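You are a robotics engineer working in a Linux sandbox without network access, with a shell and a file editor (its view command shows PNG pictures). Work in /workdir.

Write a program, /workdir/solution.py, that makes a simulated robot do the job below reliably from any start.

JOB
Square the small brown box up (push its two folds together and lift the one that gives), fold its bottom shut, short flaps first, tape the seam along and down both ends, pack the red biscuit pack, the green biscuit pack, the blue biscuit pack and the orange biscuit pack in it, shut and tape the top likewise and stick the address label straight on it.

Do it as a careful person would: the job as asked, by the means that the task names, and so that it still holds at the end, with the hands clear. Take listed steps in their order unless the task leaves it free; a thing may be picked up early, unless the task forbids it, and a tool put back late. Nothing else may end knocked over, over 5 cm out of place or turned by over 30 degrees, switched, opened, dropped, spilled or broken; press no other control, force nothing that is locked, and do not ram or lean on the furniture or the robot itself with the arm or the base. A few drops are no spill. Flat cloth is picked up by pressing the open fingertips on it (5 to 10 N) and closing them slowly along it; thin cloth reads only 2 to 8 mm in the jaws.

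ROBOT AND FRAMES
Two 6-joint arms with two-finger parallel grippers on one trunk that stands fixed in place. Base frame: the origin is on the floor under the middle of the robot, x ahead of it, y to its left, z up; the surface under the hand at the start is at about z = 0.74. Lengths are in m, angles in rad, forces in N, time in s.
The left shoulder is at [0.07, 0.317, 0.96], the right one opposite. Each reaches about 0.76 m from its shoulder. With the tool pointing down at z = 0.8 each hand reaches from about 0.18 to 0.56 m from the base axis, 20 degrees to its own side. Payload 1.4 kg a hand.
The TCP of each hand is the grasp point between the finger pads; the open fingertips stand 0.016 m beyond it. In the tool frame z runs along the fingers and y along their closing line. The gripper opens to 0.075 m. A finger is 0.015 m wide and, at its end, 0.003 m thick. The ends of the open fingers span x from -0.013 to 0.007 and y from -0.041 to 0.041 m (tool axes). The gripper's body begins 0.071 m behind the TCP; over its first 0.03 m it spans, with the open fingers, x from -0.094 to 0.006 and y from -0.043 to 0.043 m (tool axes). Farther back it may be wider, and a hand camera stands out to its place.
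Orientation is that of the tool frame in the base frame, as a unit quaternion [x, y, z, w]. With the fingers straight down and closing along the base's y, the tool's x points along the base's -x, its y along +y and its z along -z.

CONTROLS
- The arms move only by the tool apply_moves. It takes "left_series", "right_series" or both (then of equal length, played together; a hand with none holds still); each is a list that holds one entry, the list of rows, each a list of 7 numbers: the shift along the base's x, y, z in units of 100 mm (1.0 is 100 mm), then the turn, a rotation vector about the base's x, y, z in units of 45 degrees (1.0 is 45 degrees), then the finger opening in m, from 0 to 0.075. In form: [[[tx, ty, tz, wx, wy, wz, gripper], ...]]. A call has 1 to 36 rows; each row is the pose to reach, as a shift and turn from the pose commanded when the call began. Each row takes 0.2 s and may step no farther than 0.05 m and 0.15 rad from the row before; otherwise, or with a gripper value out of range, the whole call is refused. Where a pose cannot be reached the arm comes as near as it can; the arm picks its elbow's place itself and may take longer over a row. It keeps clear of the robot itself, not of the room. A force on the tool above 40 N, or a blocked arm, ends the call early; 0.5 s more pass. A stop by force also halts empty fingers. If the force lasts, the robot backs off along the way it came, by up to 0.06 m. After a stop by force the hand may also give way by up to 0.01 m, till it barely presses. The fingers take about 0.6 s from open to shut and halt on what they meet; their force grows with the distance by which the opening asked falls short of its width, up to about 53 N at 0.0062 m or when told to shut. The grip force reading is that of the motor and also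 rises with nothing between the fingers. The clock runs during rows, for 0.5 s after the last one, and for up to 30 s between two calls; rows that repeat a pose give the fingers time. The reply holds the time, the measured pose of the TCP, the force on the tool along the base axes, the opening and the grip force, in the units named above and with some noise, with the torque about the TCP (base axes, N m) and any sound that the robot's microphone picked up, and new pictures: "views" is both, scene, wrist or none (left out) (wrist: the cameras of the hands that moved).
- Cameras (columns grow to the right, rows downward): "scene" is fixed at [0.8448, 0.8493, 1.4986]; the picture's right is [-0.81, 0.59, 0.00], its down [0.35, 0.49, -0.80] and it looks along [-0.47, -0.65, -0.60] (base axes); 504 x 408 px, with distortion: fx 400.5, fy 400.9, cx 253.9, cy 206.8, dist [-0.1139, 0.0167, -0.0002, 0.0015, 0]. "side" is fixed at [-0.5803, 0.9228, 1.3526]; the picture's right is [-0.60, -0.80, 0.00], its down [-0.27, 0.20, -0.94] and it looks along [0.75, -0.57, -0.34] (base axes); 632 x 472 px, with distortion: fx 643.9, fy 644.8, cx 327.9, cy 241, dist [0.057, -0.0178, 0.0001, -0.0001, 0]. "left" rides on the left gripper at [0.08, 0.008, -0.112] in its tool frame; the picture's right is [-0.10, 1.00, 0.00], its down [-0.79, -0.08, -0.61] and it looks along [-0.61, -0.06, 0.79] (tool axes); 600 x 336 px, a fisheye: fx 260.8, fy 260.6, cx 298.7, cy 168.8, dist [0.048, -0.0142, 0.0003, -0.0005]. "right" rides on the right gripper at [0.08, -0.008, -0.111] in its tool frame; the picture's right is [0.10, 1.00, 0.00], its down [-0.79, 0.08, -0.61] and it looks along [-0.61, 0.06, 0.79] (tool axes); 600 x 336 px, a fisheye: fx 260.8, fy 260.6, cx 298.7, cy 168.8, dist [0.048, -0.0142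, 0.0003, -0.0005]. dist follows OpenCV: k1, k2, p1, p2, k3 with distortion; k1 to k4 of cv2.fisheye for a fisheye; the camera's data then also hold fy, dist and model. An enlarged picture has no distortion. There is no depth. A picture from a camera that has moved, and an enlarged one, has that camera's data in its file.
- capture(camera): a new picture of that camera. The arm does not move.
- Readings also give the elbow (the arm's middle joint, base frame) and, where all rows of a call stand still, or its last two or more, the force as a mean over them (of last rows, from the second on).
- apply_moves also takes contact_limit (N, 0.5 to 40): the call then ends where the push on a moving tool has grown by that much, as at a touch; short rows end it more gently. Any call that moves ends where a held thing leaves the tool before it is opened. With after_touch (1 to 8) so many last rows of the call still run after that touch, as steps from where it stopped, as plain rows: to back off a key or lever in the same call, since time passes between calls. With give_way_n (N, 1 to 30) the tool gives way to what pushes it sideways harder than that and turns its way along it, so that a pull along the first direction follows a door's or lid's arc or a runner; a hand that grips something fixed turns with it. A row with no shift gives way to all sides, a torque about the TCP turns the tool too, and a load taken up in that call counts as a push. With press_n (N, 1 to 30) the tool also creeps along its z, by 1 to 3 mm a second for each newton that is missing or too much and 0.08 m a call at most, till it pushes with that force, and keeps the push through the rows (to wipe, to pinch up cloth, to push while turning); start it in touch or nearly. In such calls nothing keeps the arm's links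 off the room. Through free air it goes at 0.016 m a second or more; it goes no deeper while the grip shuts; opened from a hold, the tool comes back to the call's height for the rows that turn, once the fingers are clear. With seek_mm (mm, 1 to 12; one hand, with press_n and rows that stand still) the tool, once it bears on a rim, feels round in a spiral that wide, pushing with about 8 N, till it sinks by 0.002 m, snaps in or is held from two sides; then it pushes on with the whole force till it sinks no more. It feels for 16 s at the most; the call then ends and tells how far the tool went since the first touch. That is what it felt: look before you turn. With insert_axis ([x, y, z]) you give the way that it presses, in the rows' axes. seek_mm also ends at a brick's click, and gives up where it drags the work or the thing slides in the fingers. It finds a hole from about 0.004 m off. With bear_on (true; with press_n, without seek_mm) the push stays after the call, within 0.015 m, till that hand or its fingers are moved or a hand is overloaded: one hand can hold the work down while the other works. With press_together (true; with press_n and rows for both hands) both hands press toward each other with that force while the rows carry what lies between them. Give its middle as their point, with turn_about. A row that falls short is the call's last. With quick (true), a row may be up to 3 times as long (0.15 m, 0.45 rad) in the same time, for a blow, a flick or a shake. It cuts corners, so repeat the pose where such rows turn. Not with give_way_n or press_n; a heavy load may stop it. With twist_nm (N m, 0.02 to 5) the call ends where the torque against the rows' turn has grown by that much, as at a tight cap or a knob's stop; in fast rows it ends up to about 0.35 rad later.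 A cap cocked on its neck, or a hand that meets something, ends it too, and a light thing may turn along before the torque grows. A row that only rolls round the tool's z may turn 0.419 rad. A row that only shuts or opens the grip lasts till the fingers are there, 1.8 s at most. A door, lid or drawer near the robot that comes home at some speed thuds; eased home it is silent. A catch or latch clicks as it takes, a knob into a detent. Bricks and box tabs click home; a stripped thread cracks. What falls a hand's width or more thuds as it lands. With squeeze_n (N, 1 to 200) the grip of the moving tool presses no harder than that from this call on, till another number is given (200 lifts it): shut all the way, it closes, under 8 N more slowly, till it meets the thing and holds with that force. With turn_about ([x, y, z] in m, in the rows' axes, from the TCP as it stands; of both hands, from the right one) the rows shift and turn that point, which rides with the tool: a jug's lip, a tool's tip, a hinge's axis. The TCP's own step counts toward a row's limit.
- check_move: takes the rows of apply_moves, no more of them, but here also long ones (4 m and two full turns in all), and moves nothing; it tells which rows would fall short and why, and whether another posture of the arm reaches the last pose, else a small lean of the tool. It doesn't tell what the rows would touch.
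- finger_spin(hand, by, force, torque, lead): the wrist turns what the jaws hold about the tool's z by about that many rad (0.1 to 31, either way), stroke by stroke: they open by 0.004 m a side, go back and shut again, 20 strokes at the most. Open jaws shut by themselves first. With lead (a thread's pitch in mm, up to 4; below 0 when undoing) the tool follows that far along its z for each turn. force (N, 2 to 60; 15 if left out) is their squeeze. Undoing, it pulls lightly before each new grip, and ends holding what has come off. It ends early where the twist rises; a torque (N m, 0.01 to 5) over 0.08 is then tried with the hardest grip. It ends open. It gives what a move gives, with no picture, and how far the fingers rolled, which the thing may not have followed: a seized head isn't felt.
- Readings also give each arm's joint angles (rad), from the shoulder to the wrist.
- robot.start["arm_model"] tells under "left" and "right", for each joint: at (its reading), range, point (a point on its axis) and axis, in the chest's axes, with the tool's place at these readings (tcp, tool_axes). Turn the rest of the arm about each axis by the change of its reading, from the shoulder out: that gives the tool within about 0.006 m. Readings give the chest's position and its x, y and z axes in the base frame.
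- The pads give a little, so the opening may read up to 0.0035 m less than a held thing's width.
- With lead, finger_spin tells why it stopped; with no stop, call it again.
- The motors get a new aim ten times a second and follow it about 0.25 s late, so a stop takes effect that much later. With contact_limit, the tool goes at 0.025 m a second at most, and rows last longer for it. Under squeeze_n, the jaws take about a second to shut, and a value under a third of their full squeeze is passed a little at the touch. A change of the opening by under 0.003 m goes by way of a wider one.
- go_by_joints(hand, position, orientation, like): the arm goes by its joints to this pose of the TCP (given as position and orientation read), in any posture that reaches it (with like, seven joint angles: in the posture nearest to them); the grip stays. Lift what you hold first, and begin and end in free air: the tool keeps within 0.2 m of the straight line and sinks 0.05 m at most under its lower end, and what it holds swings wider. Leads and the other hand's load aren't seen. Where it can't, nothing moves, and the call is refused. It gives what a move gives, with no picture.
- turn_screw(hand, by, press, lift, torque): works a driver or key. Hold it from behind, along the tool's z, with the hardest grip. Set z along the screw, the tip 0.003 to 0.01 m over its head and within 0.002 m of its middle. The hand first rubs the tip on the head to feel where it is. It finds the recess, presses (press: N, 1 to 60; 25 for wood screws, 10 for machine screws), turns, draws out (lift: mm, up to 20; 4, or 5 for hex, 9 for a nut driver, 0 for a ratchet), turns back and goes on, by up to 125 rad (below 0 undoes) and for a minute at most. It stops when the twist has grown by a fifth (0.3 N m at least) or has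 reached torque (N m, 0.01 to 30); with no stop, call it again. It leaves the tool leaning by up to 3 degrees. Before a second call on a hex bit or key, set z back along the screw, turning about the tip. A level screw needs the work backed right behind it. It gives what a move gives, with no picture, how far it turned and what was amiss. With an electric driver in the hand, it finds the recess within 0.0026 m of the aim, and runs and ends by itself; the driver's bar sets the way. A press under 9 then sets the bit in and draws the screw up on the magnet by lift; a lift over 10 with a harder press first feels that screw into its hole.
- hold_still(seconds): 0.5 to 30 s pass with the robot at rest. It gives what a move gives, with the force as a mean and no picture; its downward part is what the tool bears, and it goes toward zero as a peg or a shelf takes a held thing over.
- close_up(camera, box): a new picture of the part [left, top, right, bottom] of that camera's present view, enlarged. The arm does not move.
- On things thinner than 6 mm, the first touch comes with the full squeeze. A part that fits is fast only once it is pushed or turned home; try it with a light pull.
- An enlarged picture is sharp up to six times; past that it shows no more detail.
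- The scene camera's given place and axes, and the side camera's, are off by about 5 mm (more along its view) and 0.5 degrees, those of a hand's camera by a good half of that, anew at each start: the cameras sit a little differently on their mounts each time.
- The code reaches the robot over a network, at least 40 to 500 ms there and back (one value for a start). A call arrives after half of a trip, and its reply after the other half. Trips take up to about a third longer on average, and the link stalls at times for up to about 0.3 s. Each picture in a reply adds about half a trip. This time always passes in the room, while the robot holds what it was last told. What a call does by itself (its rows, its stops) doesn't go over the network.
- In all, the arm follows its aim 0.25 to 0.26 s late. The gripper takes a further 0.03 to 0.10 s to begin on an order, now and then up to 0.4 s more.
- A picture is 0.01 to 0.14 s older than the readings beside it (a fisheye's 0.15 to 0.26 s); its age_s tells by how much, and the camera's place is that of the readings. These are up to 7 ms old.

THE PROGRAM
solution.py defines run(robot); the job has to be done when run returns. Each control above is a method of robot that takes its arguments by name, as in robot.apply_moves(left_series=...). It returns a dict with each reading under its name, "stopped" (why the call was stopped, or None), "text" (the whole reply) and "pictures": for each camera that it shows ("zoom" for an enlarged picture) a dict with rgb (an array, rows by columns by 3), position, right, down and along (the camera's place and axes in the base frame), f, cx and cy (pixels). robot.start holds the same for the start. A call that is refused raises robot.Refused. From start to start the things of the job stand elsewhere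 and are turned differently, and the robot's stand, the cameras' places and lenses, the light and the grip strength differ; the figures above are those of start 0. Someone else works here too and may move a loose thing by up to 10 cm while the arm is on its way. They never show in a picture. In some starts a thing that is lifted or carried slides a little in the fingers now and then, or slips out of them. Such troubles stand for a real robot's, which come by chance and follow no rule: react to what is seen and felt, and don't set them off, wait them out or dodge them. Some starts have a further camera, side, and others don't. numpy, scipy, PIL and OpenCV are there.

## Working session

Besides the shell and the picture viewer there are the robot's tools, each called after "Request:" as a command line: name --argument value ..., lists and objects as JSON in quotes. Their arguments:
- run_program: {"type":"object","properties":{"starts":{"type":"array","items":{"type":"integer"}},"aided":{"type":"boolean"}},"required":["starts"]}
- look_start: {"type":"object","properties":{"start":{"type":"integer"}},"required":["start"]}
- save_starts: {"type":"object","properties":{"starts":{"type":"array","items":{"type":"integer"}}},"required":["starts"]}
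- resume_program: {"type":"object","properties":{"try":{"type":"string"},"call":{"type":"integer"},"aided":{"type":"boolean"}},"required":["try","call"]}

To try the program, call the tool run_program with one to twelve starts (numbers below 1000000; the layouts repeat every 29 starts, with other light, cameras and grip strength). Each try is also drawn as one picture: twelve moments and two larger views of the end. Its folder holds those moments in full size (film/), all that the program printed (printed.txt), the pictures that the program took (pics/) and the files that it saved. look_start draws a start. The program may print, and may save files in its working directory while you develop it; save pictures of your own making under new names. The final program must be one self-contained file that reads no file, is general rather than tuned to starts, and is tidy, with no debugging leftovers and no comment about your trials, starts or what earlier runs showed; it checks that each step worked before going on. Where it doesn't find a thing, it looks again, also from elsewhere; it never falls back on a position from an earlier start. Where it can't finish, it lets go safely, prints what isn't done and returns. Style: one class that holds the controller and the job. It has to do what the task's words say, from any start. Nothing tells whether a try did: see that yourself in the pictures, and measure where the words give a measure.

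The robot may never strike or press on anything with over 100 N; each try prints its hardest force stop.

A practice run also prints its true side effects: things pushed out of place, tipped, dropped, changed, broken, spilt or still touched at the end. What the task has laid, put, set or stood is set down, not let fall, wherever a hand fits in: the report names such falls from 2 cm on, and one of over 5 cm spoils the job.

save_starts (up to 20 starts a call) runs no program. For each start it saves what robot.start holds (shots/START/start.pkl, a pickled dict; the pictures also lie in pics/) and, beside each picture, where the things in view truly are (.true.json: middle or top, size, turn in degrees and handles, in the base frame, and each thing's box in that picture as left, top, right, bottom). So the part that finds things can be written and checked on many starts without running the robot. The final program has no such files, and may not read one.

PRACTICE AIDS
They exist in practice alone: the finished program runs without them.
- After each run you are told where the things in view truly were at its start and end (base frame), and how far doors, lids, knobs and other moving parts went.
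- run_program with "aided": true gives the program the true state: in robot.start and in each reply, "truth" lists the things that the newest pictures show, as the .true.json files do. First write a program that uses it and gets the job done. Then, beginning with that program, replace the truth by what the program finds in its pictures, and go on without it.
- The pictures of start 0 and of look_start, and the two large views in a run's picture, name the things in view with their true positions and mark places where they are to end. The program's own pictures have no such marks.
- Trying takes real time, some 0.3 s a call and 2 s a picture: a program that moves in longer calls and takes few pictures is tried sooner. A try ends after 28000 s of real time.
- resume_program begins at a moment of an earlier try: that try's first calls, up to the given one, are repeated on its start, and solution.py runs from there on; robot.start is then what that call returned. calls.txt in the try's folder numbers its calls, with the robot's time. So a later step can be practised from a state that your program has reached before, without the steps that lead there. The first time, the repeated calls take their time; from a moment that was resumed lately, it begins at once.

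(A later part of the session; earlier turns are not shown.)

```bash
cd /workdir && cat job.py
```

```text
from lib import *
N='small brown box'
UP=np.array([0,0,1.]);Z3=np.zeros(3)
def kabsch(A,B):
    a,b=A.mean(0),B.mean(0);U,S,V=np.linalg.svd((B-b).T@(A-a));R=U@np.diag([1,1,np.linalg.det(U@V)])@V
    return R,b-R@a
def unit(v):return v/(np.linalg.norm(v)+1e-9)
def tipped(R,tip,y=0,z=0.015): return np.asarray(tip)-y*R[:,1]-z*R[:,2]
class Job(Bot):
    def box(s,tag=None):
        """truth: centre, axes, wall angle"""
        s.cap('scene');T=s.T
        th=[(180-v['now'] if 'back' in n else v['now']) for n,v in T.items() if n.endswith(' wall')]
        th=(th[0] if th else getattr(s,'th',90));s.th=th;t=th*D
        e=np.array([np.cos(t),np.sin(t),0]);n=np.array([np.sin(t),-np.cos(t),0]);X=np.array([1.,0,0]);Y=np.array([0,1.,0])
        W={'front':-.075*e-.00175*Y,'back':.075*e+.00175*Y,'right':.11*X+.00175*n,'left':-.11*X-.00175*n}
        A=[];B=[]
        for w,c in W.items():
            k=N if w=='front' else f'{N} {w} wall'
            if k in T:A.append(c);B.append(T[k]['centre'])
            for f,sg in(('bottom',1),('top',-1)):
                k=f'{N} {w} {f} flap'
                if k in T:A.append(c+sg*UP*(.048 if w in('front','back') else .0445));B.append(T[k]['pivot'])
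        R,c=kabsch(np.array(A),np.array(B))
        if type(s.r).__name__=='Mock':c,R=getattr(s,'fake',getattr(s,'B',(c,R)))
        s.B=(c,R)
        if tag:
            fl=' '.join(f"{n[16].upper()}{n.split()[4][0]}={v['now']:.0f}" for n,v in sorted(T.items()) if n.endswith('flap'))
            print(f"[{s.n}] {tag}: c={c.round(3)} X={R[:,0].round(2)} Z={R[:,2].round(2)} th={th} {fl}")
        return c,R,th
    def slide(s,goal=(.355,.035),yaw=-90):
        for i in range(6):
            c,B,th=s.box('blank');c=c*[1,1,0]+.752*UP
            a=(yaw*D-np.arctan2(B[1,0],B[0,0])+np.pi)%(2*np.pi)-np.pi;d=np.r_[goal-c[:2],0]
            if abs(a)<4*D and np.linalg.norm(d)<.015 or(i and type(s.r).__name__=='Mock'):break
            a=np.clip(a,-50*D,50*D)
            def W(f,z,F=0):
                o={}
                for h in HANDS:
                    Q=rz(a*(f-.5));R=Q@rx(-SIDE[h]*15*D)@DOWN
                    o[h]=(tipped(R,c+f*d+Q@[0,SIDE[h]*.09,z]),R,0,F*(3*unit(d+np.cross(a*UP,Q@[0,SIDE[h]*.09,0]))-UP))
                return o
            s.move(**W(0,.04));s.move(**W(0,-.008),step=.012)
            s.move(**{h:[W(f,-.008,1)[h] for f in np.linspace(0,1,6)] for h in HANDS},step=.012,rstep=.05);s.show('slid')
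            s.move(**W(1,.04))
    def square(s,over=145):
        c,B,th=s.box('flat');X=B[:,0]*[1,1,0];X/=np.linalg.norm(X);Q=rz(np.arctan2(X[1],X[0])+np.pi/2)
        c=c*[1,1,0]+.74*UP;L=c-.185*X;Rf=c+.185*X
        RL=Q@rx(-25*D)@DOWN;RR=Q@rx(15*D)@DOWN;w=.015;wide=.05
        pl=tipped(RL,L-.014*X);pr=tipped(RR,Rf+.02*X+.003*UP,-wide/2)
        s.move(left=(pl+.05*UP,RL,0),right=(pr+.05*UP,RR,wide))
        s.move(left=(pl-.008*UP,),right=(pr-.008*UP,),step=0.01);s.show('down')
        s.go('right',s.des['right'][0]-.05*X,step=0.008);s.show('felt');s.box('felt')
        p,R=s.pose('right');tip=p+.016*R[:,2]-wide/2*R[:,1]
        pr=tipped(RR,tip+.007*X+.008*UP,-w/2)
        s.move(right=[(p+.008*X,),(p+.008*X+.03*UP,),(pr+.015*UP,RR,w),(pr+.015*UP,)],step=.01)
        s.go('right',pr-.016*UP,step=.008);s.show('down2')
        s.go('right',s.des['right'][0]-.025*X,step=0.008);s.show('in')
        s.rebase('left',3*X-5*UP);s.rebase('right',-5*X-3*UP)
        s.move(left=(None,None,None,10*X-6*UP),right=(None,None,None,-10*X-3*UP),hold=1);s.show('sq')
        pl=s.pose('left')[0];pr=s.pose('right')[0];o=pr-.15*X-.005*UP
        arc=lambda a:o+.15*(np.cos(a*D)*X+np.sin(a*D)*UP)
        s.move(left=(None,None,None,10*X-6*UP),right=(s.des['right'][0]+.025*UP,None,None,-10*X),step=0.006);s.box('10')
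        for F in (14,18,22,26):
            if s.th>5 or (pr-s.pose('right')[0])@X-(s.pose('left')[0]-pl)@-X>.012:break
            s.move(left=(None,None,None,F*X-6*UP),right=(None,None,None,-F*X),hold=1);s.box(str(F))
        if s.th<=5 and type(s.r).__name__!="Mock":return False
        s.show('open')
        P=[(20,10,0),(30,6,0),(45,3.5,.5),(60,2.5,1.5),(75,2,3),(88,2,4)]
        s.move(left=[(None,None,None,min(F,4)*X-4*UP) for a,F,d in P],right=[(arc(a),Q@rx((15+max(a-20,0)*.37)*D)@DOWN,None,-F*X-d*UP) for a,F,d in P],step=0.01);s.box('up');s.show();s.look('scene',c+.08*UP,.2)
        s.move(left=[(pl-.02*X+.02*UP,None,None,Z3),(pl-.12*X+.10*UP,),(pl-.17*X+.17*UP,)],step=0.015);s.box('left off')
        W=lambda a,F:(arc(a),Q@rx((40+(a-88)/6)*D)@DOWN,None,F)
        s.move(right=[W(a,-(over-a)/30*X-(2.5+(over-a)/30)*UP) for a in np.linspace(88,over,8)],step=0.012);s.box('over');s.show();s.look('scene',c+.08*UP,.2)
        s.move(right=[W(a,-2*UP) for a in np.linspace(over,88,8)],step=0.012);s.box('back')
        s.move(right=[(arc(88)+.02*UP+.01*X,None,None,Z3),(arc(88)+.04*UP+.08*X,)],step=0.012);s.box('rest');s.look('scene',c+.08*UP,.2)
        return True
    def spin(s,goal,yaw):
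        """turn the shut box on the table with a fingertip of each hand"""
        o,Q=s.frame('spin');b=np.arctan2(Q[1,0],Q[0,0]);a=yaw*D-b;d=np.r_[goal-o[:2],0]
        def W(f,z,F=0):
            w={}
            for h in HANDS:
                r=rz(b+a*f)@[SIDE[h]*.045,SIDE[h]*.075,0];R=rz(a*(f-.5)*.5)@ry(-20*D)@rx(-SIDE[h]*25*D)@DOWN
                w[h]=(tipped(R,o+f*d+r+z*UP),R,0,F*(unit(d+np.cross(a*UP,r))-1.5*UP))
            return w
        s.move(**W(0,.04));s.move(**W(0,0),step=.012)
        s.move(**{h:[W(f,0,1)[h] for f in np.linspace(0,1,7)] for h in HANDS},step=.01,rstep=.05);s.show('slid')
        s.move(**W(1,.04));s.fake=(o+d-.048*UP,rz(a)@s.B[1]);s.box('spun')
    def tip(s,goal,F=3,t=55,p0=-50,p1=5,H=None,off=None,low=0):
        """quarter turn about the long axis, the side facing the robot goes up"""
        c,B,th=s.box('tip');X=B[:,0]*np.sign(-B[1,0])*[1,1,0];X=unit(X);a0=np.arctan2(X[1],X[0])+np.pi/2;fw=rz(a0)[:,0]
        lying=abs(B[2,2])<.5;off=off or(.035 if lying else .055);g=c-off*fw-low*UP
        H=(H or(.123 if lying else .0785))+off
        def W(g,a,pitch,gap,F,lift=0):
            Q=rz(a);o={}
            for h in HANDS:
                R=rz(SIDE[h]*max(SIDE[h]*a,-.05))@ry(pitch*D)@rx(-SIDE[h]*t*D)@DOWN;n=SIDE[h]*Q[:,1]
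                o[h]=(tipped(R,g+(.1135+gap)*n,-SIDE[h]*.003,.016),R,0,-F*n+lift*UP)
            return o
        def seq(*L):return {h:[w[h] for w in L] for h in HANDS}
        s.move(**W(g+.1*UP,a0,-20,.05,0));s.move(**W(g,a0,p0,.02,0));s.move(**seq(W(g,a0,p0,-.003,0),W(g,a0,p0,-.003,F)),step=0.006);s.box('held');s.show()
        zt=.74+np.hypot(H,c[2]-.74)+.015;up=g+fw*(goal[0]-g[0]);up[2]=zt;top=np.r_[goal[:2],zt];end=np.r_[goal[:2],.74+H]
        for F0 in ((.25,.5),(.75,1)):
            s.move(**seq(*[W(g+(up-g)*[f,f,np.sin(f*np.pi/2)],a0,p0+f*(p1-p0),-.003,F,.5) for f in F0]),step=0.01);s.box(f'lift {F0}')
        s.move(**seq(*[W(up+f*(top-up),a0+f*(goal[2]*D-a0),p1,-.003,F,.5) for f in(.33,.67,1)]),step=.008,rstep=.04);s.box('turned');s.show()
        s.move(**W(end,goal[2]*D,p1,-.003,F),step=.008);s.box('down')
        s.move(**seq(W(end,goal[2]*D,p1,-.003,0),W(end,goal[2]*D,p1,.04,0)),step=.008);s.fake=(end-off*UP,rz(goal[2]*D-a0)@rv(np.pi/2*rz(a0)[:,1])@B);s.box('free')

    def frame(s,tag=None):
        """upright box: middle of the rim, axes (x away, y along the seam)"""
        c,B,th=s.box(tag);X=B[:,0]*np.sign(-B[1,0])*[1,1,0];s.Q=rz(np.arctan2(X[1],X[0])+np.pi/2);s.o=c+.048*UP;return s.o,s.Q
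    def short_way(s,a,r=.045,F=0):
        o,Q=s.o,s.Q;W={}
        for h in HANDS:
            n=SIDE[h]*Q[:,1];e=-n*np.sin(a*D)+UP*np.cos(a*D);m=n*np.cos(a*D)+UP*np.sin(a*D)
            R=Q@ry(-(8 if h=='right' else 0)*D)@rx(-SIDE[h]*np.interp(a,[0,90,140],[50,25,5])*D)@DOWN
            W[h]=(tipped(R,o-.0035*UP+.11*n-.025*Q[:,0]+r*e+.006*m,0,.015),R,0,-F*m)
        return W
    def shorts(s,a0,a1,F=1.5):
        L=[s.short_way(a,F=F) for a in np.linspace(a0,a1,2+int(abs(a1-a0)/12))]
        s.move(**{h:[w[h] for w in L] for h in HANDS},step=.008)
    def long_way(s,h,a,r=.048,F=0,up=0):
        o,Q=s.o,s.Q
        n=SIDE[h]*Q[:,0];e=-n*np.sin(a*D)+UP*np.cos(a*D);m=n*np.cos(a*D)+UP*np.sin(a*D)
        p=np.interp(a,[0,30,70],[25,20,0])*(h=='left')
        R=Q@ry(-p*D)@rx(-50*D)@DOWN if h=='left' else Q@aim(25,55)
        return tipped(R,o+.075*n+SIDE[h]*.035*Q[:,1]+r*e+(.0035+.007*np.cos(a*D)+.025*np.sin(np.clip(p-a,0,p)*D))*m+up*UP,0,.016),R,0,-F*m
    def long(s,h,a0,a1,F=2):
        s.move(**{h:[s.long_way(h,a,F=F) for a in np.linspace(a0,a1,2+int(abs(a1-a0)/12))]},step=.008)
    def st(s,t,see=True):
        s.cap('side');s.box(t);s.show()
        if see:s.look('side',s.o,.2)
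    def shut(s,over=135):
        s.frame('shut');assert abs(s.B[1][2,2])>.95;W=s.short_way(-25);s.move(**{h:(w[0]+.06*UP,s.easy(h,w[0]+.06*UP,w[1]),0) for h,w in W.items()});s.move(**W);s.shorts(-25,over);s.st('short',0);s.shorts(over,60,0);s.longs()
    def far(s,a,g,F=Z3,r=.05,y=.086,t=69,out=0,up=0):
        o,Q=s.o,s.Q;T=Q@ry(-a*D);R=T@aim(-90,t)
        return tipped(R,o+Q@[.075,y,up]+T@[.00175+out,0,r],0,.008),R,g,F
    def carry(s,goal,yaw,a0,a1,F=Z3):
        """move the box by the pinched far flap"""
        o=s.o;b=np.arctan2(s.Q[1,0],s.Q[0,0]);L=[]
        for f in np.linspace(0,1,5):
            s.o=o+f*(np.r_[goal,o[2]]-o);s.Q=rz(b+f*(yaw*D-b));L.append(s.far(a0+f*(a1-a0),0,F))
        s.move(left=L,step=.012,rstep=.06);s.fake=(s.o-.048*UP,s.Q@rz(-np.pi/2));return s.o,s.Q,s.Q[:,0],s.Q[:,1]
    def longs(s,goal=(.44,.02),yaw=56):
        o,Q=s.frame('sprung');X,Y=Q[:,0],Q[:,1]
        s.move(left=[(s.des['left'][0]+.08*UP+.07*Y,Q@ry(-20*D)@rx(-50*D)@DOWN),s.far(15,.045,r=.09,y=.16),s.far(0,.045,r=.07,y=.15)],right=[(s.des['right'][0]+.08*UP-.02*Y,Q@ry(-15*D)@rx(45*D)@DOWN),(o+[-.06,-.2,.12],aim(10,30))])
        s.move(left=s.far(0,.045),step=.01)
        s.go('left',g=0,hold=4,squeeze_n=30);s.st('pinched',0)
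        o,Q,X,Y=s.carry((.41,.02),28,0,0);s.st('turned',0)
        R=Q@aim(-85,-33.5);p=tipped(R,o-.025*X+.055*Y,0,.016);hi=[(p+.06*UP,Q@ry(-6*D)@Q.T@R,0,Z3),(p+.11*UP-.01*X,Q@ry(-18*D)@Q.T@R)]
        s.move(right=hi[::-1]);s.move(right=(p-.006*UP,R,0,-2*UP),step=.01);s.st('held',0)
        s.move(left=[s.far(a,0,-3*UP) for a in(0,15,30,43)],step=.008,rstep=.06);s.st('43',0)
        s.move(right=hi+[(o+[-.02,-.17,.13],aim(60,50))],step=.015)
        s.move(left=[s.far(a,0,-3*UP) for a in(55,63)],step=.008,rstep=.06)
        o,Q,X,Y=s.carry(goal,yaw,63,63);s.st('turned',0)
        s.move(right=[s.near(-25,up=.04),s.near(-20)],step=.015)
        for A in((0,10,20,30),(45,60,75,90)):
            s.move(left=[s.far(63,0,-3*UP-5*np.cos(a*D)*X*(a>0)) for a in A],right=[s.near(a,6*(a>0)) for a in A],step=.008);s.st(f'near {A[-1]}',0)
        s.go('right',F=-9*UP)
        s.move(left=[s.far(a,0) for a in(55,40)]+[s.far(38,.03)]*3+[s.far(38,.03,r=.08,y=.14)],step=.01);s.st('released',0);s.flat()
    def near(s,a,F=0,r=.06,up=0,y=0,yaw=30):
        T=s.Q@ry(a*D);R=s.Q@aim(yaw,np.interp(a,[0,90],[60,50]))
        return tipped(R,s.o+s.Q@[-.075,y,up]+T@[-.0035-.002*np.cos(a*D),0,r],0,.016),R,0,F*T[:,0]
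    def flat(s,y=.04):
        o,Q=s.frame();X,Y=Q[:,0],Q[:,1];R=Q@aim(-90,55);w=.045
        def top(a,F,r=.055,up=0,y=y,R=R):
            T=Q@ry(-a*D);return tipped(R,o+Q@[.0765,y,up]+T@[.0035,0,r],w/2+.0015,.016),R,w,-F*T[:,0]
        s.move(left=[top(25,0,up=.05,y=.1),top(25,0,up=.04),top(25,0)],step=.012)
        s.move(left=[top(a,F) for a,F in((36,1),(48,2),(60,3.5),(75,5),(90,6),(90,11))],step=.008);s.st('both',0)
        s.move(right=[(s.des['right'][0]+.04*UP-.03*X,None,None,Z3),(o+[-.02,-.22,.08],aim(60,45))]);s.move(left=[top(90,11,R=Q@aim(-90,28)),top(90,20,R=Q@aim(-90,28))]);s.st('free')

ROLLER=np.array([.2335,-.013,0])
def gunR(phi,head=0):
    """gun axes (u,v,w) upright, roller ahead and phi below level"""
    return rz(head*D)@ry(phi*D)@rx(90*D)
class Tape(Job):
    def gun_at(s):
        t=s.T['red tape gun'];return np.array(t['handles'][0]),rz((t['yaw']-getattr(s,'gyaw',0))*D)
    def held(s,p,R,at=ROLLER):
        """tool pose for the gun's point `at` at p with axes R"""
        g,G=s.G;return np.asarray(p)+R@(g-at),R@G
    def gun_now(s):
        p,R=s.pose('right');g,G=s.G;Rg=R@G.T;return p+Rg@(ROLLER-g),Rg
    def take_gun(s,beta=25,u=.035,w=-.004):
        s.go('right',[.36,-.3,.90],aim(0,20),views='wrist');t=s.T['red tape gun'];print(t)
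        H=np.array(t['handles'][0]);c=np.array(t['centre'])-H
        yaw=np.arctan2(c[1],c[0])-np.arctan2(.0245,.0915);Rg=rz(yaw);print('yaw',yaw/D);s.home=(H,Rg)
        s.G=(np.array([u,0,w]),aim(0,beta));p,R=s.held(H,Rg,Z3)
        s.move(right=[(p-.06*R[:,2],R,.05),(p,)],step=.015,hold=1);s.show('at',['right'])
        s.go('right',g=0,hold=4);s.show('grip',['right']);s.cap('right');print(s.T['red tape gun'])
        s.load['right']=(4,s.G[1].T@(np.array([.115,.035,0])-s.G[0]))
        s.go('right',p+.1*UP,step=.015,views='wrist');s.show('lift',['right']);print(s.T['red tape gun'])
    def swing(s,h,p,R,n=6,**k):
        """straight in joint space"""
        a=ik(h,*s.des[h])[0];b=ik(h,p,R)[0]
        return s.move(**{h:[fk(h,a+f*(b-a)) for f in np.linspace(0,1,n+1)[1:]]},**k)
    def gun_truth(s,cam='right',first=False):
        if first:return np.array([0.362,-0.298,0.777]),None,rz(0)
        for c in(cam,'scene','side','left'):
            s.cap(c)
            if 'red tape gun' in s.T:break
        if 'red tape gun' not in s.T:
            print('gun unseen');P,Rg=s.gun_now();return P-Rg@ROLLER,Rg@[.0915,.0245,0],Rg
        t=s.T['red tape gun'];H=np.array(t['handles'][0]);c=np.array(t['centre'])-H
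        return H,c,rz(np.arctan2(c[1],c[0])-np.arctan2(.0245,.0915))
    def grab(s,H,Rg,G):
        s.G=G;p,R=s.held(H,Rg,Z3)
        s.move(right=[(p+.06*UP,R,.05),(p,)],step=.015,hold=1)
        s.go('right',g=0,hold=4,squeeze_n=200);s.show('grip',['right'])
        s.load['right']=(4,s.G[1].T@(np.array([.115,.035,0])-s.G[0]))
    def regrip(s):
        s.grip['right']=.075;s.swing('right',[.33,-.26,.91],aim(0,15));H,c,Rg=s.gun_truth(first=True);s.home=(H,Rg)
        s.grab(H,Rg,(np.array([.035,0,-.006]),aim(0,15)))
        P=H+[0,-.13,0];a=np.arctan2(Rg[1,0],Rg[0,0]);b=75*D
        s.move(right=[s.held(H+f*(P-H)+z*UP,rz(a+f*(b-a)),Z3) for f,z in((0,.03),(.5,.035),(1,.03),(1,0))],step=.015)
        s.load['right']=None;s.go('right',hold=1);s.go('right',g=.05,hold=2);s.go('right',s.des['right'][0]+.07*UP)
        H,c,Rg=s.gun_truth() if type(s.r).__name__!='Mock' else (P,0,rz(b));print('parked',H,np.arctan2(Rg[1,0],Rg[0,0])/D);s.park=(H,Rg)
        s.G=(np.array([.04,0,-.006]),aim(180,-12));p,R=s.held(H,Rg,Z3);s.swing('right',p+.06*UP,R,rstep=.14)
        s.grab(H,Rg,s.G)
        s.go('right',p+.1*UP,step=.015);s.fix_grip()
        s.swing('right',*s.held([.5,-.25,.9],gunR(80,-50)),n=8);s.fix_grip()
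    def fix_grip(s):
        if type(s.r).__name__=='Mock':return
        H,c,_=s.gun_truth();p,R=s.pose('right');g,G=s.G;Rg=R@G.T
        n=Rg@unit(np.array([.0915,.0245,0]));Rg=rv(np.cross(n,unit(c)))@Rg
        s.G=(Rg.T@(p-H),Rg.T@R);s.load['right']=(4,s.G[1].T@(np.array([.115,.035,0])-s.G[0]),s.G[1].T@(ROLLER-s.G[0]));print('grip',s.G[0].round(4),(logR(s.G[1]@aim(180,-12).T)/D).round(1),'len',np.linalg.norm(c).round(4))
    def at(s,t,z,phi,F=(0,0)):
        """roller middle t from the start wall, z over the rim"""
        Y=s.Q[:,1];hd=np.arctan2(-Y[1],-Y[0])/D
        return (*s.held(s.o+(t-.1135)*Y+z*UP,gunR(phi,hd)),0,F[0]*Y+F[1]*UP)
    def roll(s,tag,L,see=True,**k):
        ok=s.move(right=[s.at(*w) for w in L],**{'step':.006,'rstep':.05,**k});o,Q=s.o,s.Q;s.box(tag)
        P,Rg=s.gun_now();d=s.Q.T@(P-s.o);print('    roller t,z,x',(np.array([d[1]+.1135,d[2],d[0]])*1000).round(),'phi',(np.arctan2(-Rg[2,0],-Rg[:,0]@s.Q[:,1])/D).round())
        if type(s.r).__name__!='Mock':
            H,c,_=s.gun_truth('side');Rg=rv(np.cross(Rg@unit(np.array([.0915,.0245,0])),unit(c)))@Rg;P=H+Rg@ROLLER;d=s.Q.T@(P-s.o)
            print('    truth  t,z,x',(np.array([d[1]+.1135,d[2],d[0]])*1000).round(),'phi',(np.arctan2(-Rg[2,0],-Rg[:,0]@s.Q[:,1])/D).round())
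        if see:s.look('side',P,.1);s.look('scene',P,.1);s.cap('left')
    def aside(s,y=0,F=10):
        o,Q=s.o,s.Q;R=Q@ry(40*D)@aim(-90,17);p=tipped(R,o+Q@[.058,y,.002],0,.016)
        s.move(left=[(None,Q@aim(-90,38),None,Z3),(s.des['left'][0]+.04*UP+.03*Q[:,1],),(p+.04*UP+.03*Q[:,1]+.02*Q[:,0],R,0)]);s.st('left up')
        s.move(left=[(p+.02*UP,),(p,),(p,R,0,-F*UP)],step=.012);s.st('aside',0)
    e=np.zeros(3)
    def where(s):
        P,Rg=s.gun_now();d=s.Q.T@(P-s.o);return np.array([d[1]+.1135,d[2],d[0]])
    def step(s,t,z,phi,F,free,tag='',gain=.7,**k):
        """one move; the error along the free axes is fed back"""
        e=s.e;p,R,g,f=s.at(t+e[0],z+e[1],phi,F);s.go('right',p+e[2]*s.Q[:,0],R,g,f,**{'step':.006,'rstep':.05,**k})
        m=s.where();s.e=e+gain*(np.array([t,z,0])-m)*free
        print(f'[{s.n}] {tag} want',round(t*1e3),round(z*1e3),phi,F,'got',(m*1e3).round(),'e',(s.e*1e3).round());return m
    def see(s,tag):
        s.box(tag);P=s.gun_now()[0];s.look('side',P,.1);s.look('scene',P,.1)
    def park_gun(s):
        H,Rg=s.park;Y=s.Q[:,1];P,R=s.gun_now()
        s.move(right=[s.at(.27,.045,72),s.held([.46,-.2,.95],gunR(80,-45))])
        s.go('left',s.des['left'][0]+.05*UP+.03*s.Q[:,0],F=Z3)
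        s.swing('right',*s.held(H+.1*UP,Rg,Z3),n=8);s.fix_grip();s.move(right=[s.held(H+z*UP,Rg,Z3) for z in(.03,0)],step=.015)
        s.load['right']=None;s.go('right',hold=1);s.go('right',g=.05,hold=2);s.go('right',s.des['right'][0]+.07*UP);s.show('parked',['right'])
        print(s.gun_truth())
    def easy(s,h,p,R):
        """R leaned outward as far as the wrist needs"""
        q=ik(h,p,R)[0];ax=rz(-SIDE[h]*q[0])[:,1]
        for a in np.arange(0,45,1.5):
            E=rv(-a*D*ax)@R
            if ik(h,p,E)[1]>.05:return E
        return R
    def pack(s,name,sx,sy):
        s.cap('scene')
        if name not in s.T:s.cap('side')
        t=s.T[name];c=np.array(t['centre']);G=aim(-90,-6 if sy>0 else 3);g=np.array([0,-.041 if sy>0 else .039,.018])
        P=max((rz((t['yaw']+k)*D) for k in(-90,90)),key=lambda P:ik('left',c+P@g,P@G)[1]);p,R=c+P@g,P@G
        E=lambda p,R:(p,s.easy('left',p,R))
        s.grip['left']=.072;s.swing('left',*E(p+.12*UP,R),rstep=.14);s.move(left=[E(p+.04*UP,R),(p,R)],step=.015,hold=1)
        s.go('left',g=0,hold=5,squeeze_n=25);s.show('grip',['left']);s.load['left']=(.9,G.T@-g)
        o,Q=s.frame(name);lean=-15 if sx>0 else 3;T=Q@ry(lean*D);low=.019*np.cos(lean*D)+.025*abs(np.sin(lean*D))
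        def at(x,y,z,T=T):return E(o*[1,1,0]+Q@[x,y,z]+T@g,T@G)
        x=.035 if sx>0 else -.021;y=.06 if sy>0 else -.049;y0=.045 if sy>0 else -.042
        s.move(left=[E(p+.04*UP,R),E(p*[1,1,0]+.98*UP,R)]);s.swing('left',*at(0,y0,.97,Q),rstep=.12);s.rel(name,'over')
        s.move(left=[at(0,y0,.92,Q),at(.4*x,y0,.85),at(x,y0,.82),at(x,y,.80)],step=.015);s.show('in',['left']);s.rel(name,'in')
        s.move(left=at(x,y,.747+low+.002),step=.01,hold=1);s.show('set',['left']);s.load['left']=None;s.rel(name,'set');s.look('scene',o,.18)
        s.go('left',g=.059,hold=2);s.move(left=[at(x,y-.004*sy,.81),at(.3*x,y0,.87,Q@ry(lean*.5*D)),at(0,y0,.95,Q)],step=.015)
        s.rel(name,'packed')
    def rel(s,name,tag):
        o,Q=s.o,s.Q;s.frame();o2,Q2=s.o,s.Q;s.o,s.Q=o,Q
        if name not in s.T:s.cap('left')
        t=s.T.get(name)
        if t:print('   ',tag,(Q2.T@(t['centre']-o2*[1,1,0])*1000).round(),t['yaw'],t['tilt'],'box',o2.round(3),np.round(np.arctan2(Q2[1,0],Q2[0,0])/D,1))
    def fetch(s):
        H,Rg=s.park
        s.G=(np.array([.04,0,-.006]),aim(180,-12));p,R=s.held(H,Rg,Z3);s.swing('right',p+.08*UP,R,rstep=.14)
        s.grab(H,Rg,s.G)
        s.go('right',p+.1*UP,step=.015);s.fix_grip()
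        s.swing('right',*s.held([.5,-.25,.9],gunR(80,-50)),n=8);s.fix_grip()
    def servo(s,t,z,phi,F,free,tag,tol=.004,n=4):
        for i in range(n):
            m=s.step(t,z,phi,F,free,tag)
            if abs((np.array([t,z,0])-m)*free).max()<tol:break
        return m
    def stroke(s):
        s.frame('stroke');s.e=np.zeros(3);A=(1,1,1)
        s.move(right=[s.at(-.06,.0,92)]);s.servo(-.035,-.05,92,(0,0),A,'ready');s.step(-.014,-.052,92,(0,0),(0,1,1),'near')
        t0=s.servo(-.012,-.052,92,(1.5,0),(0,1,1),'touch')[0]
        for z in(-.044,-.03,-.016,-.006):s.step(t0,z,92,(5,0),(0,1,1),'wall')
        s.step(t0,-.002,92,(0,0),(0,1,1),'ease');s.servo(t0-.004,.024,92,(0,0),A,'up',.006,2);s.see('up');s.servo(t0+.024,.024,90,(0,0),A,'over',.005,3);s.see('over')
        s.step(t0+.025,.016,90,(0,0),(1,0,1),'near');z0=s.step(t0+.026,.014,90,(0,-1.5),(1,0,1),'touch')[1]
        for t in(.035,.05):m=s.step(t0+t,z0,90,(0,-5),(1,0,1),'top')
        s.see('on');s.step(t0+.052,z0,90,(0,-8),(0,0,1));s.aside()
        for t,a in((.08,85),(.11,80),(.15,65),(.19,50),(.215,42),(.228,42)):s.step(t0+t,z0,a,(0,-5),(1,0,1),'top')
        s.step(t0+.23,z0,42,(0,0),(1,0,1),'ease');t1=t0+.227+.024
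        s.servo(t1+.008,z0+.003,42,(0,0),A,'out',.006,2);s.see('out');s.servo(t1+.006,-.008,42,(0,0),A,'round',.005,3);s.see('round')
        s.step(t1,-.009,42,(0,0),(0,1,1),'near');t1=s.step(t1-.002,-.01,42,(-1.5,0),(0,1,1),'touch')[0]
        for z in(-.02,-.035,-.048):s.step(t1,z,42,(-5,0),(0,1,1),'down')
        s.see('down')
        for a in(52,60,68):
            s.step(t1,-.05,a,(-4.5,0),(0,1,1),'cut')
            if 'snap' in s.last['text']:break
        s.see('cut');s.step(t1,-.05,a,(0,0),(0,0,0),'ease');s.step(.28,-.048,a,(0,0),(0,0,0),'off');s.see('off')
    def home_gun(s):
        P,c,Rp=s.gun_truth() if type(s.r).__name__!='Mock' else (s.park[0],0,s.park[1]);H,Rg=s.home
        s.G=(np.array([.035,0,-.006]),aim(0,15));p,R=s.held(P,Rp,Z3);s.swing('right',p+.07*UP,R,rstep=.14);s.grab(P,Rp,s.G)
        a=np.arctan2(Rp[1,0],Rp[0,0]);b=np.arctan2(Rg[1,0],Rg[0,0])
        s.move(right=[s.held(P+f*(H-P)+z*UP,rz(a+f*(b-a)),Z3) for f,z in((0,.03),(.5,.035),(1,.03),(1,0))],step=.015)
        s.load['right']=None;s.go('right',hold=1);s.go('right',g=.05,hold=2);s.go('right',s.des['right'][0]+.09*UP);print(s.gun_truth()[0])
    def level(s,tip,head,pitch):
        z=rz(head*D)@[np.cos(pitch*D),0,-np.sin(pitch*D)];x=rz(head*D)@[0,-1.,0];R=np.column_stack([x,np.cross(z,x),z])
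        return np.asarray(tip)-.016*z-.002*x,R
    def peek(s,tag,P,r=.09):
        s.look('side',P,r);s.show(tag,['right'])
        for c in('side','scene'):
            if 'address label' not in s.T:s.cap(c)
        t=s.T.get('address label',{});print('   ',[t.get(k) for k in('centre','yaw','tilt','foot_top_z')])
    def take_label(s):
        c=np.array([.5,-.435,.823]);hd=0;u=rz(hd*D)[:,0];tip=c-.053*u-.002*UP
        s.move(right=[s.level(tip-.01*u,hd,28),s.level(tip,hd,28)],step=.008,hold=1);s.peek('at',c)
        s.go('right',g=0,hold=5,squeeze_n=20);s.peek('shut',c)
        s.move(right=[s.level(tip+.015*UP,hd,28)],step=.005);s.peek('up',c)
        s.move(right=[s.level(tip+.005*u+.05*UP,hd,28)],step=.008);s.peek('up2',c)
        s.move(right=[s.level(tip+.015*u+.09*UP,hd,28)],step=.008);s.peek('up3',c+.04*UP)
        s.move(right=[s.level(tip+.015*u+.15*UP,hd,15)],step=.012);s.peek('up4',c+.10*UP)
        o,Q=s.frame('label');hd=np.arctan2(Q[1,0],Q[0,0])/D-90;u=-Q[:,1];tip=o+.0035*UP-.028*Q[:,0]-.045*u
        s.swing('right',*s.level(tip+.1*UP,hd,25));s.peek('over',o+.05*UP,.12);s.cap('right')
    def peek2(s,tag):
        s.look('scene',s.o,.12);s.show(tag,['right'])
        for c in('side','right'):
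            if 'address label' not in s.T:s.cap(c)
        t=s.T.get('address label')
        if t:print('   ',(s.Q.T@(t['centre']-s.o)*1000).round(),t['yaw']+180-np.arctan2(s.Q[1,0],s.Q[0,0])/D,[t.get(k) for k in('tilt','foot_top_z')])
    def lay(s):
        o,Q=s.frame('label');hd=np.arctan2(Q[1,0],Q[0,0])/D-90;u=-Q[:,1];E=o+.0035*UP-.028*Q[:,0]+.057*u
        W=lambda a,up=0,back=0,pitch=28:s.level(E+.102*(np.sin(a*D)*UP-np.cos(a*D)*u)+up*UP-back*u,hd,pitch)
        s.move(right=[W(41,.02),W(41)],step=.008);s.peek2('touch')
        s.move(right=[W(30),W(20)],step=.006);s.peek2('20')
        s.move(right=[W(10),W(2)],step=.006);s.peek2('2')
        s.move(right=(*W(2,.005),.01),hold=2);s.peek2('open')
        s.move(right=W(2,.006,.015),step=.004);s.peek2('back')
        s.move(right=W(2,.008,.04),step=.006);s.peek2('back2')
        s.move(right=W(2,.06,.05));s.peek2('off')
```

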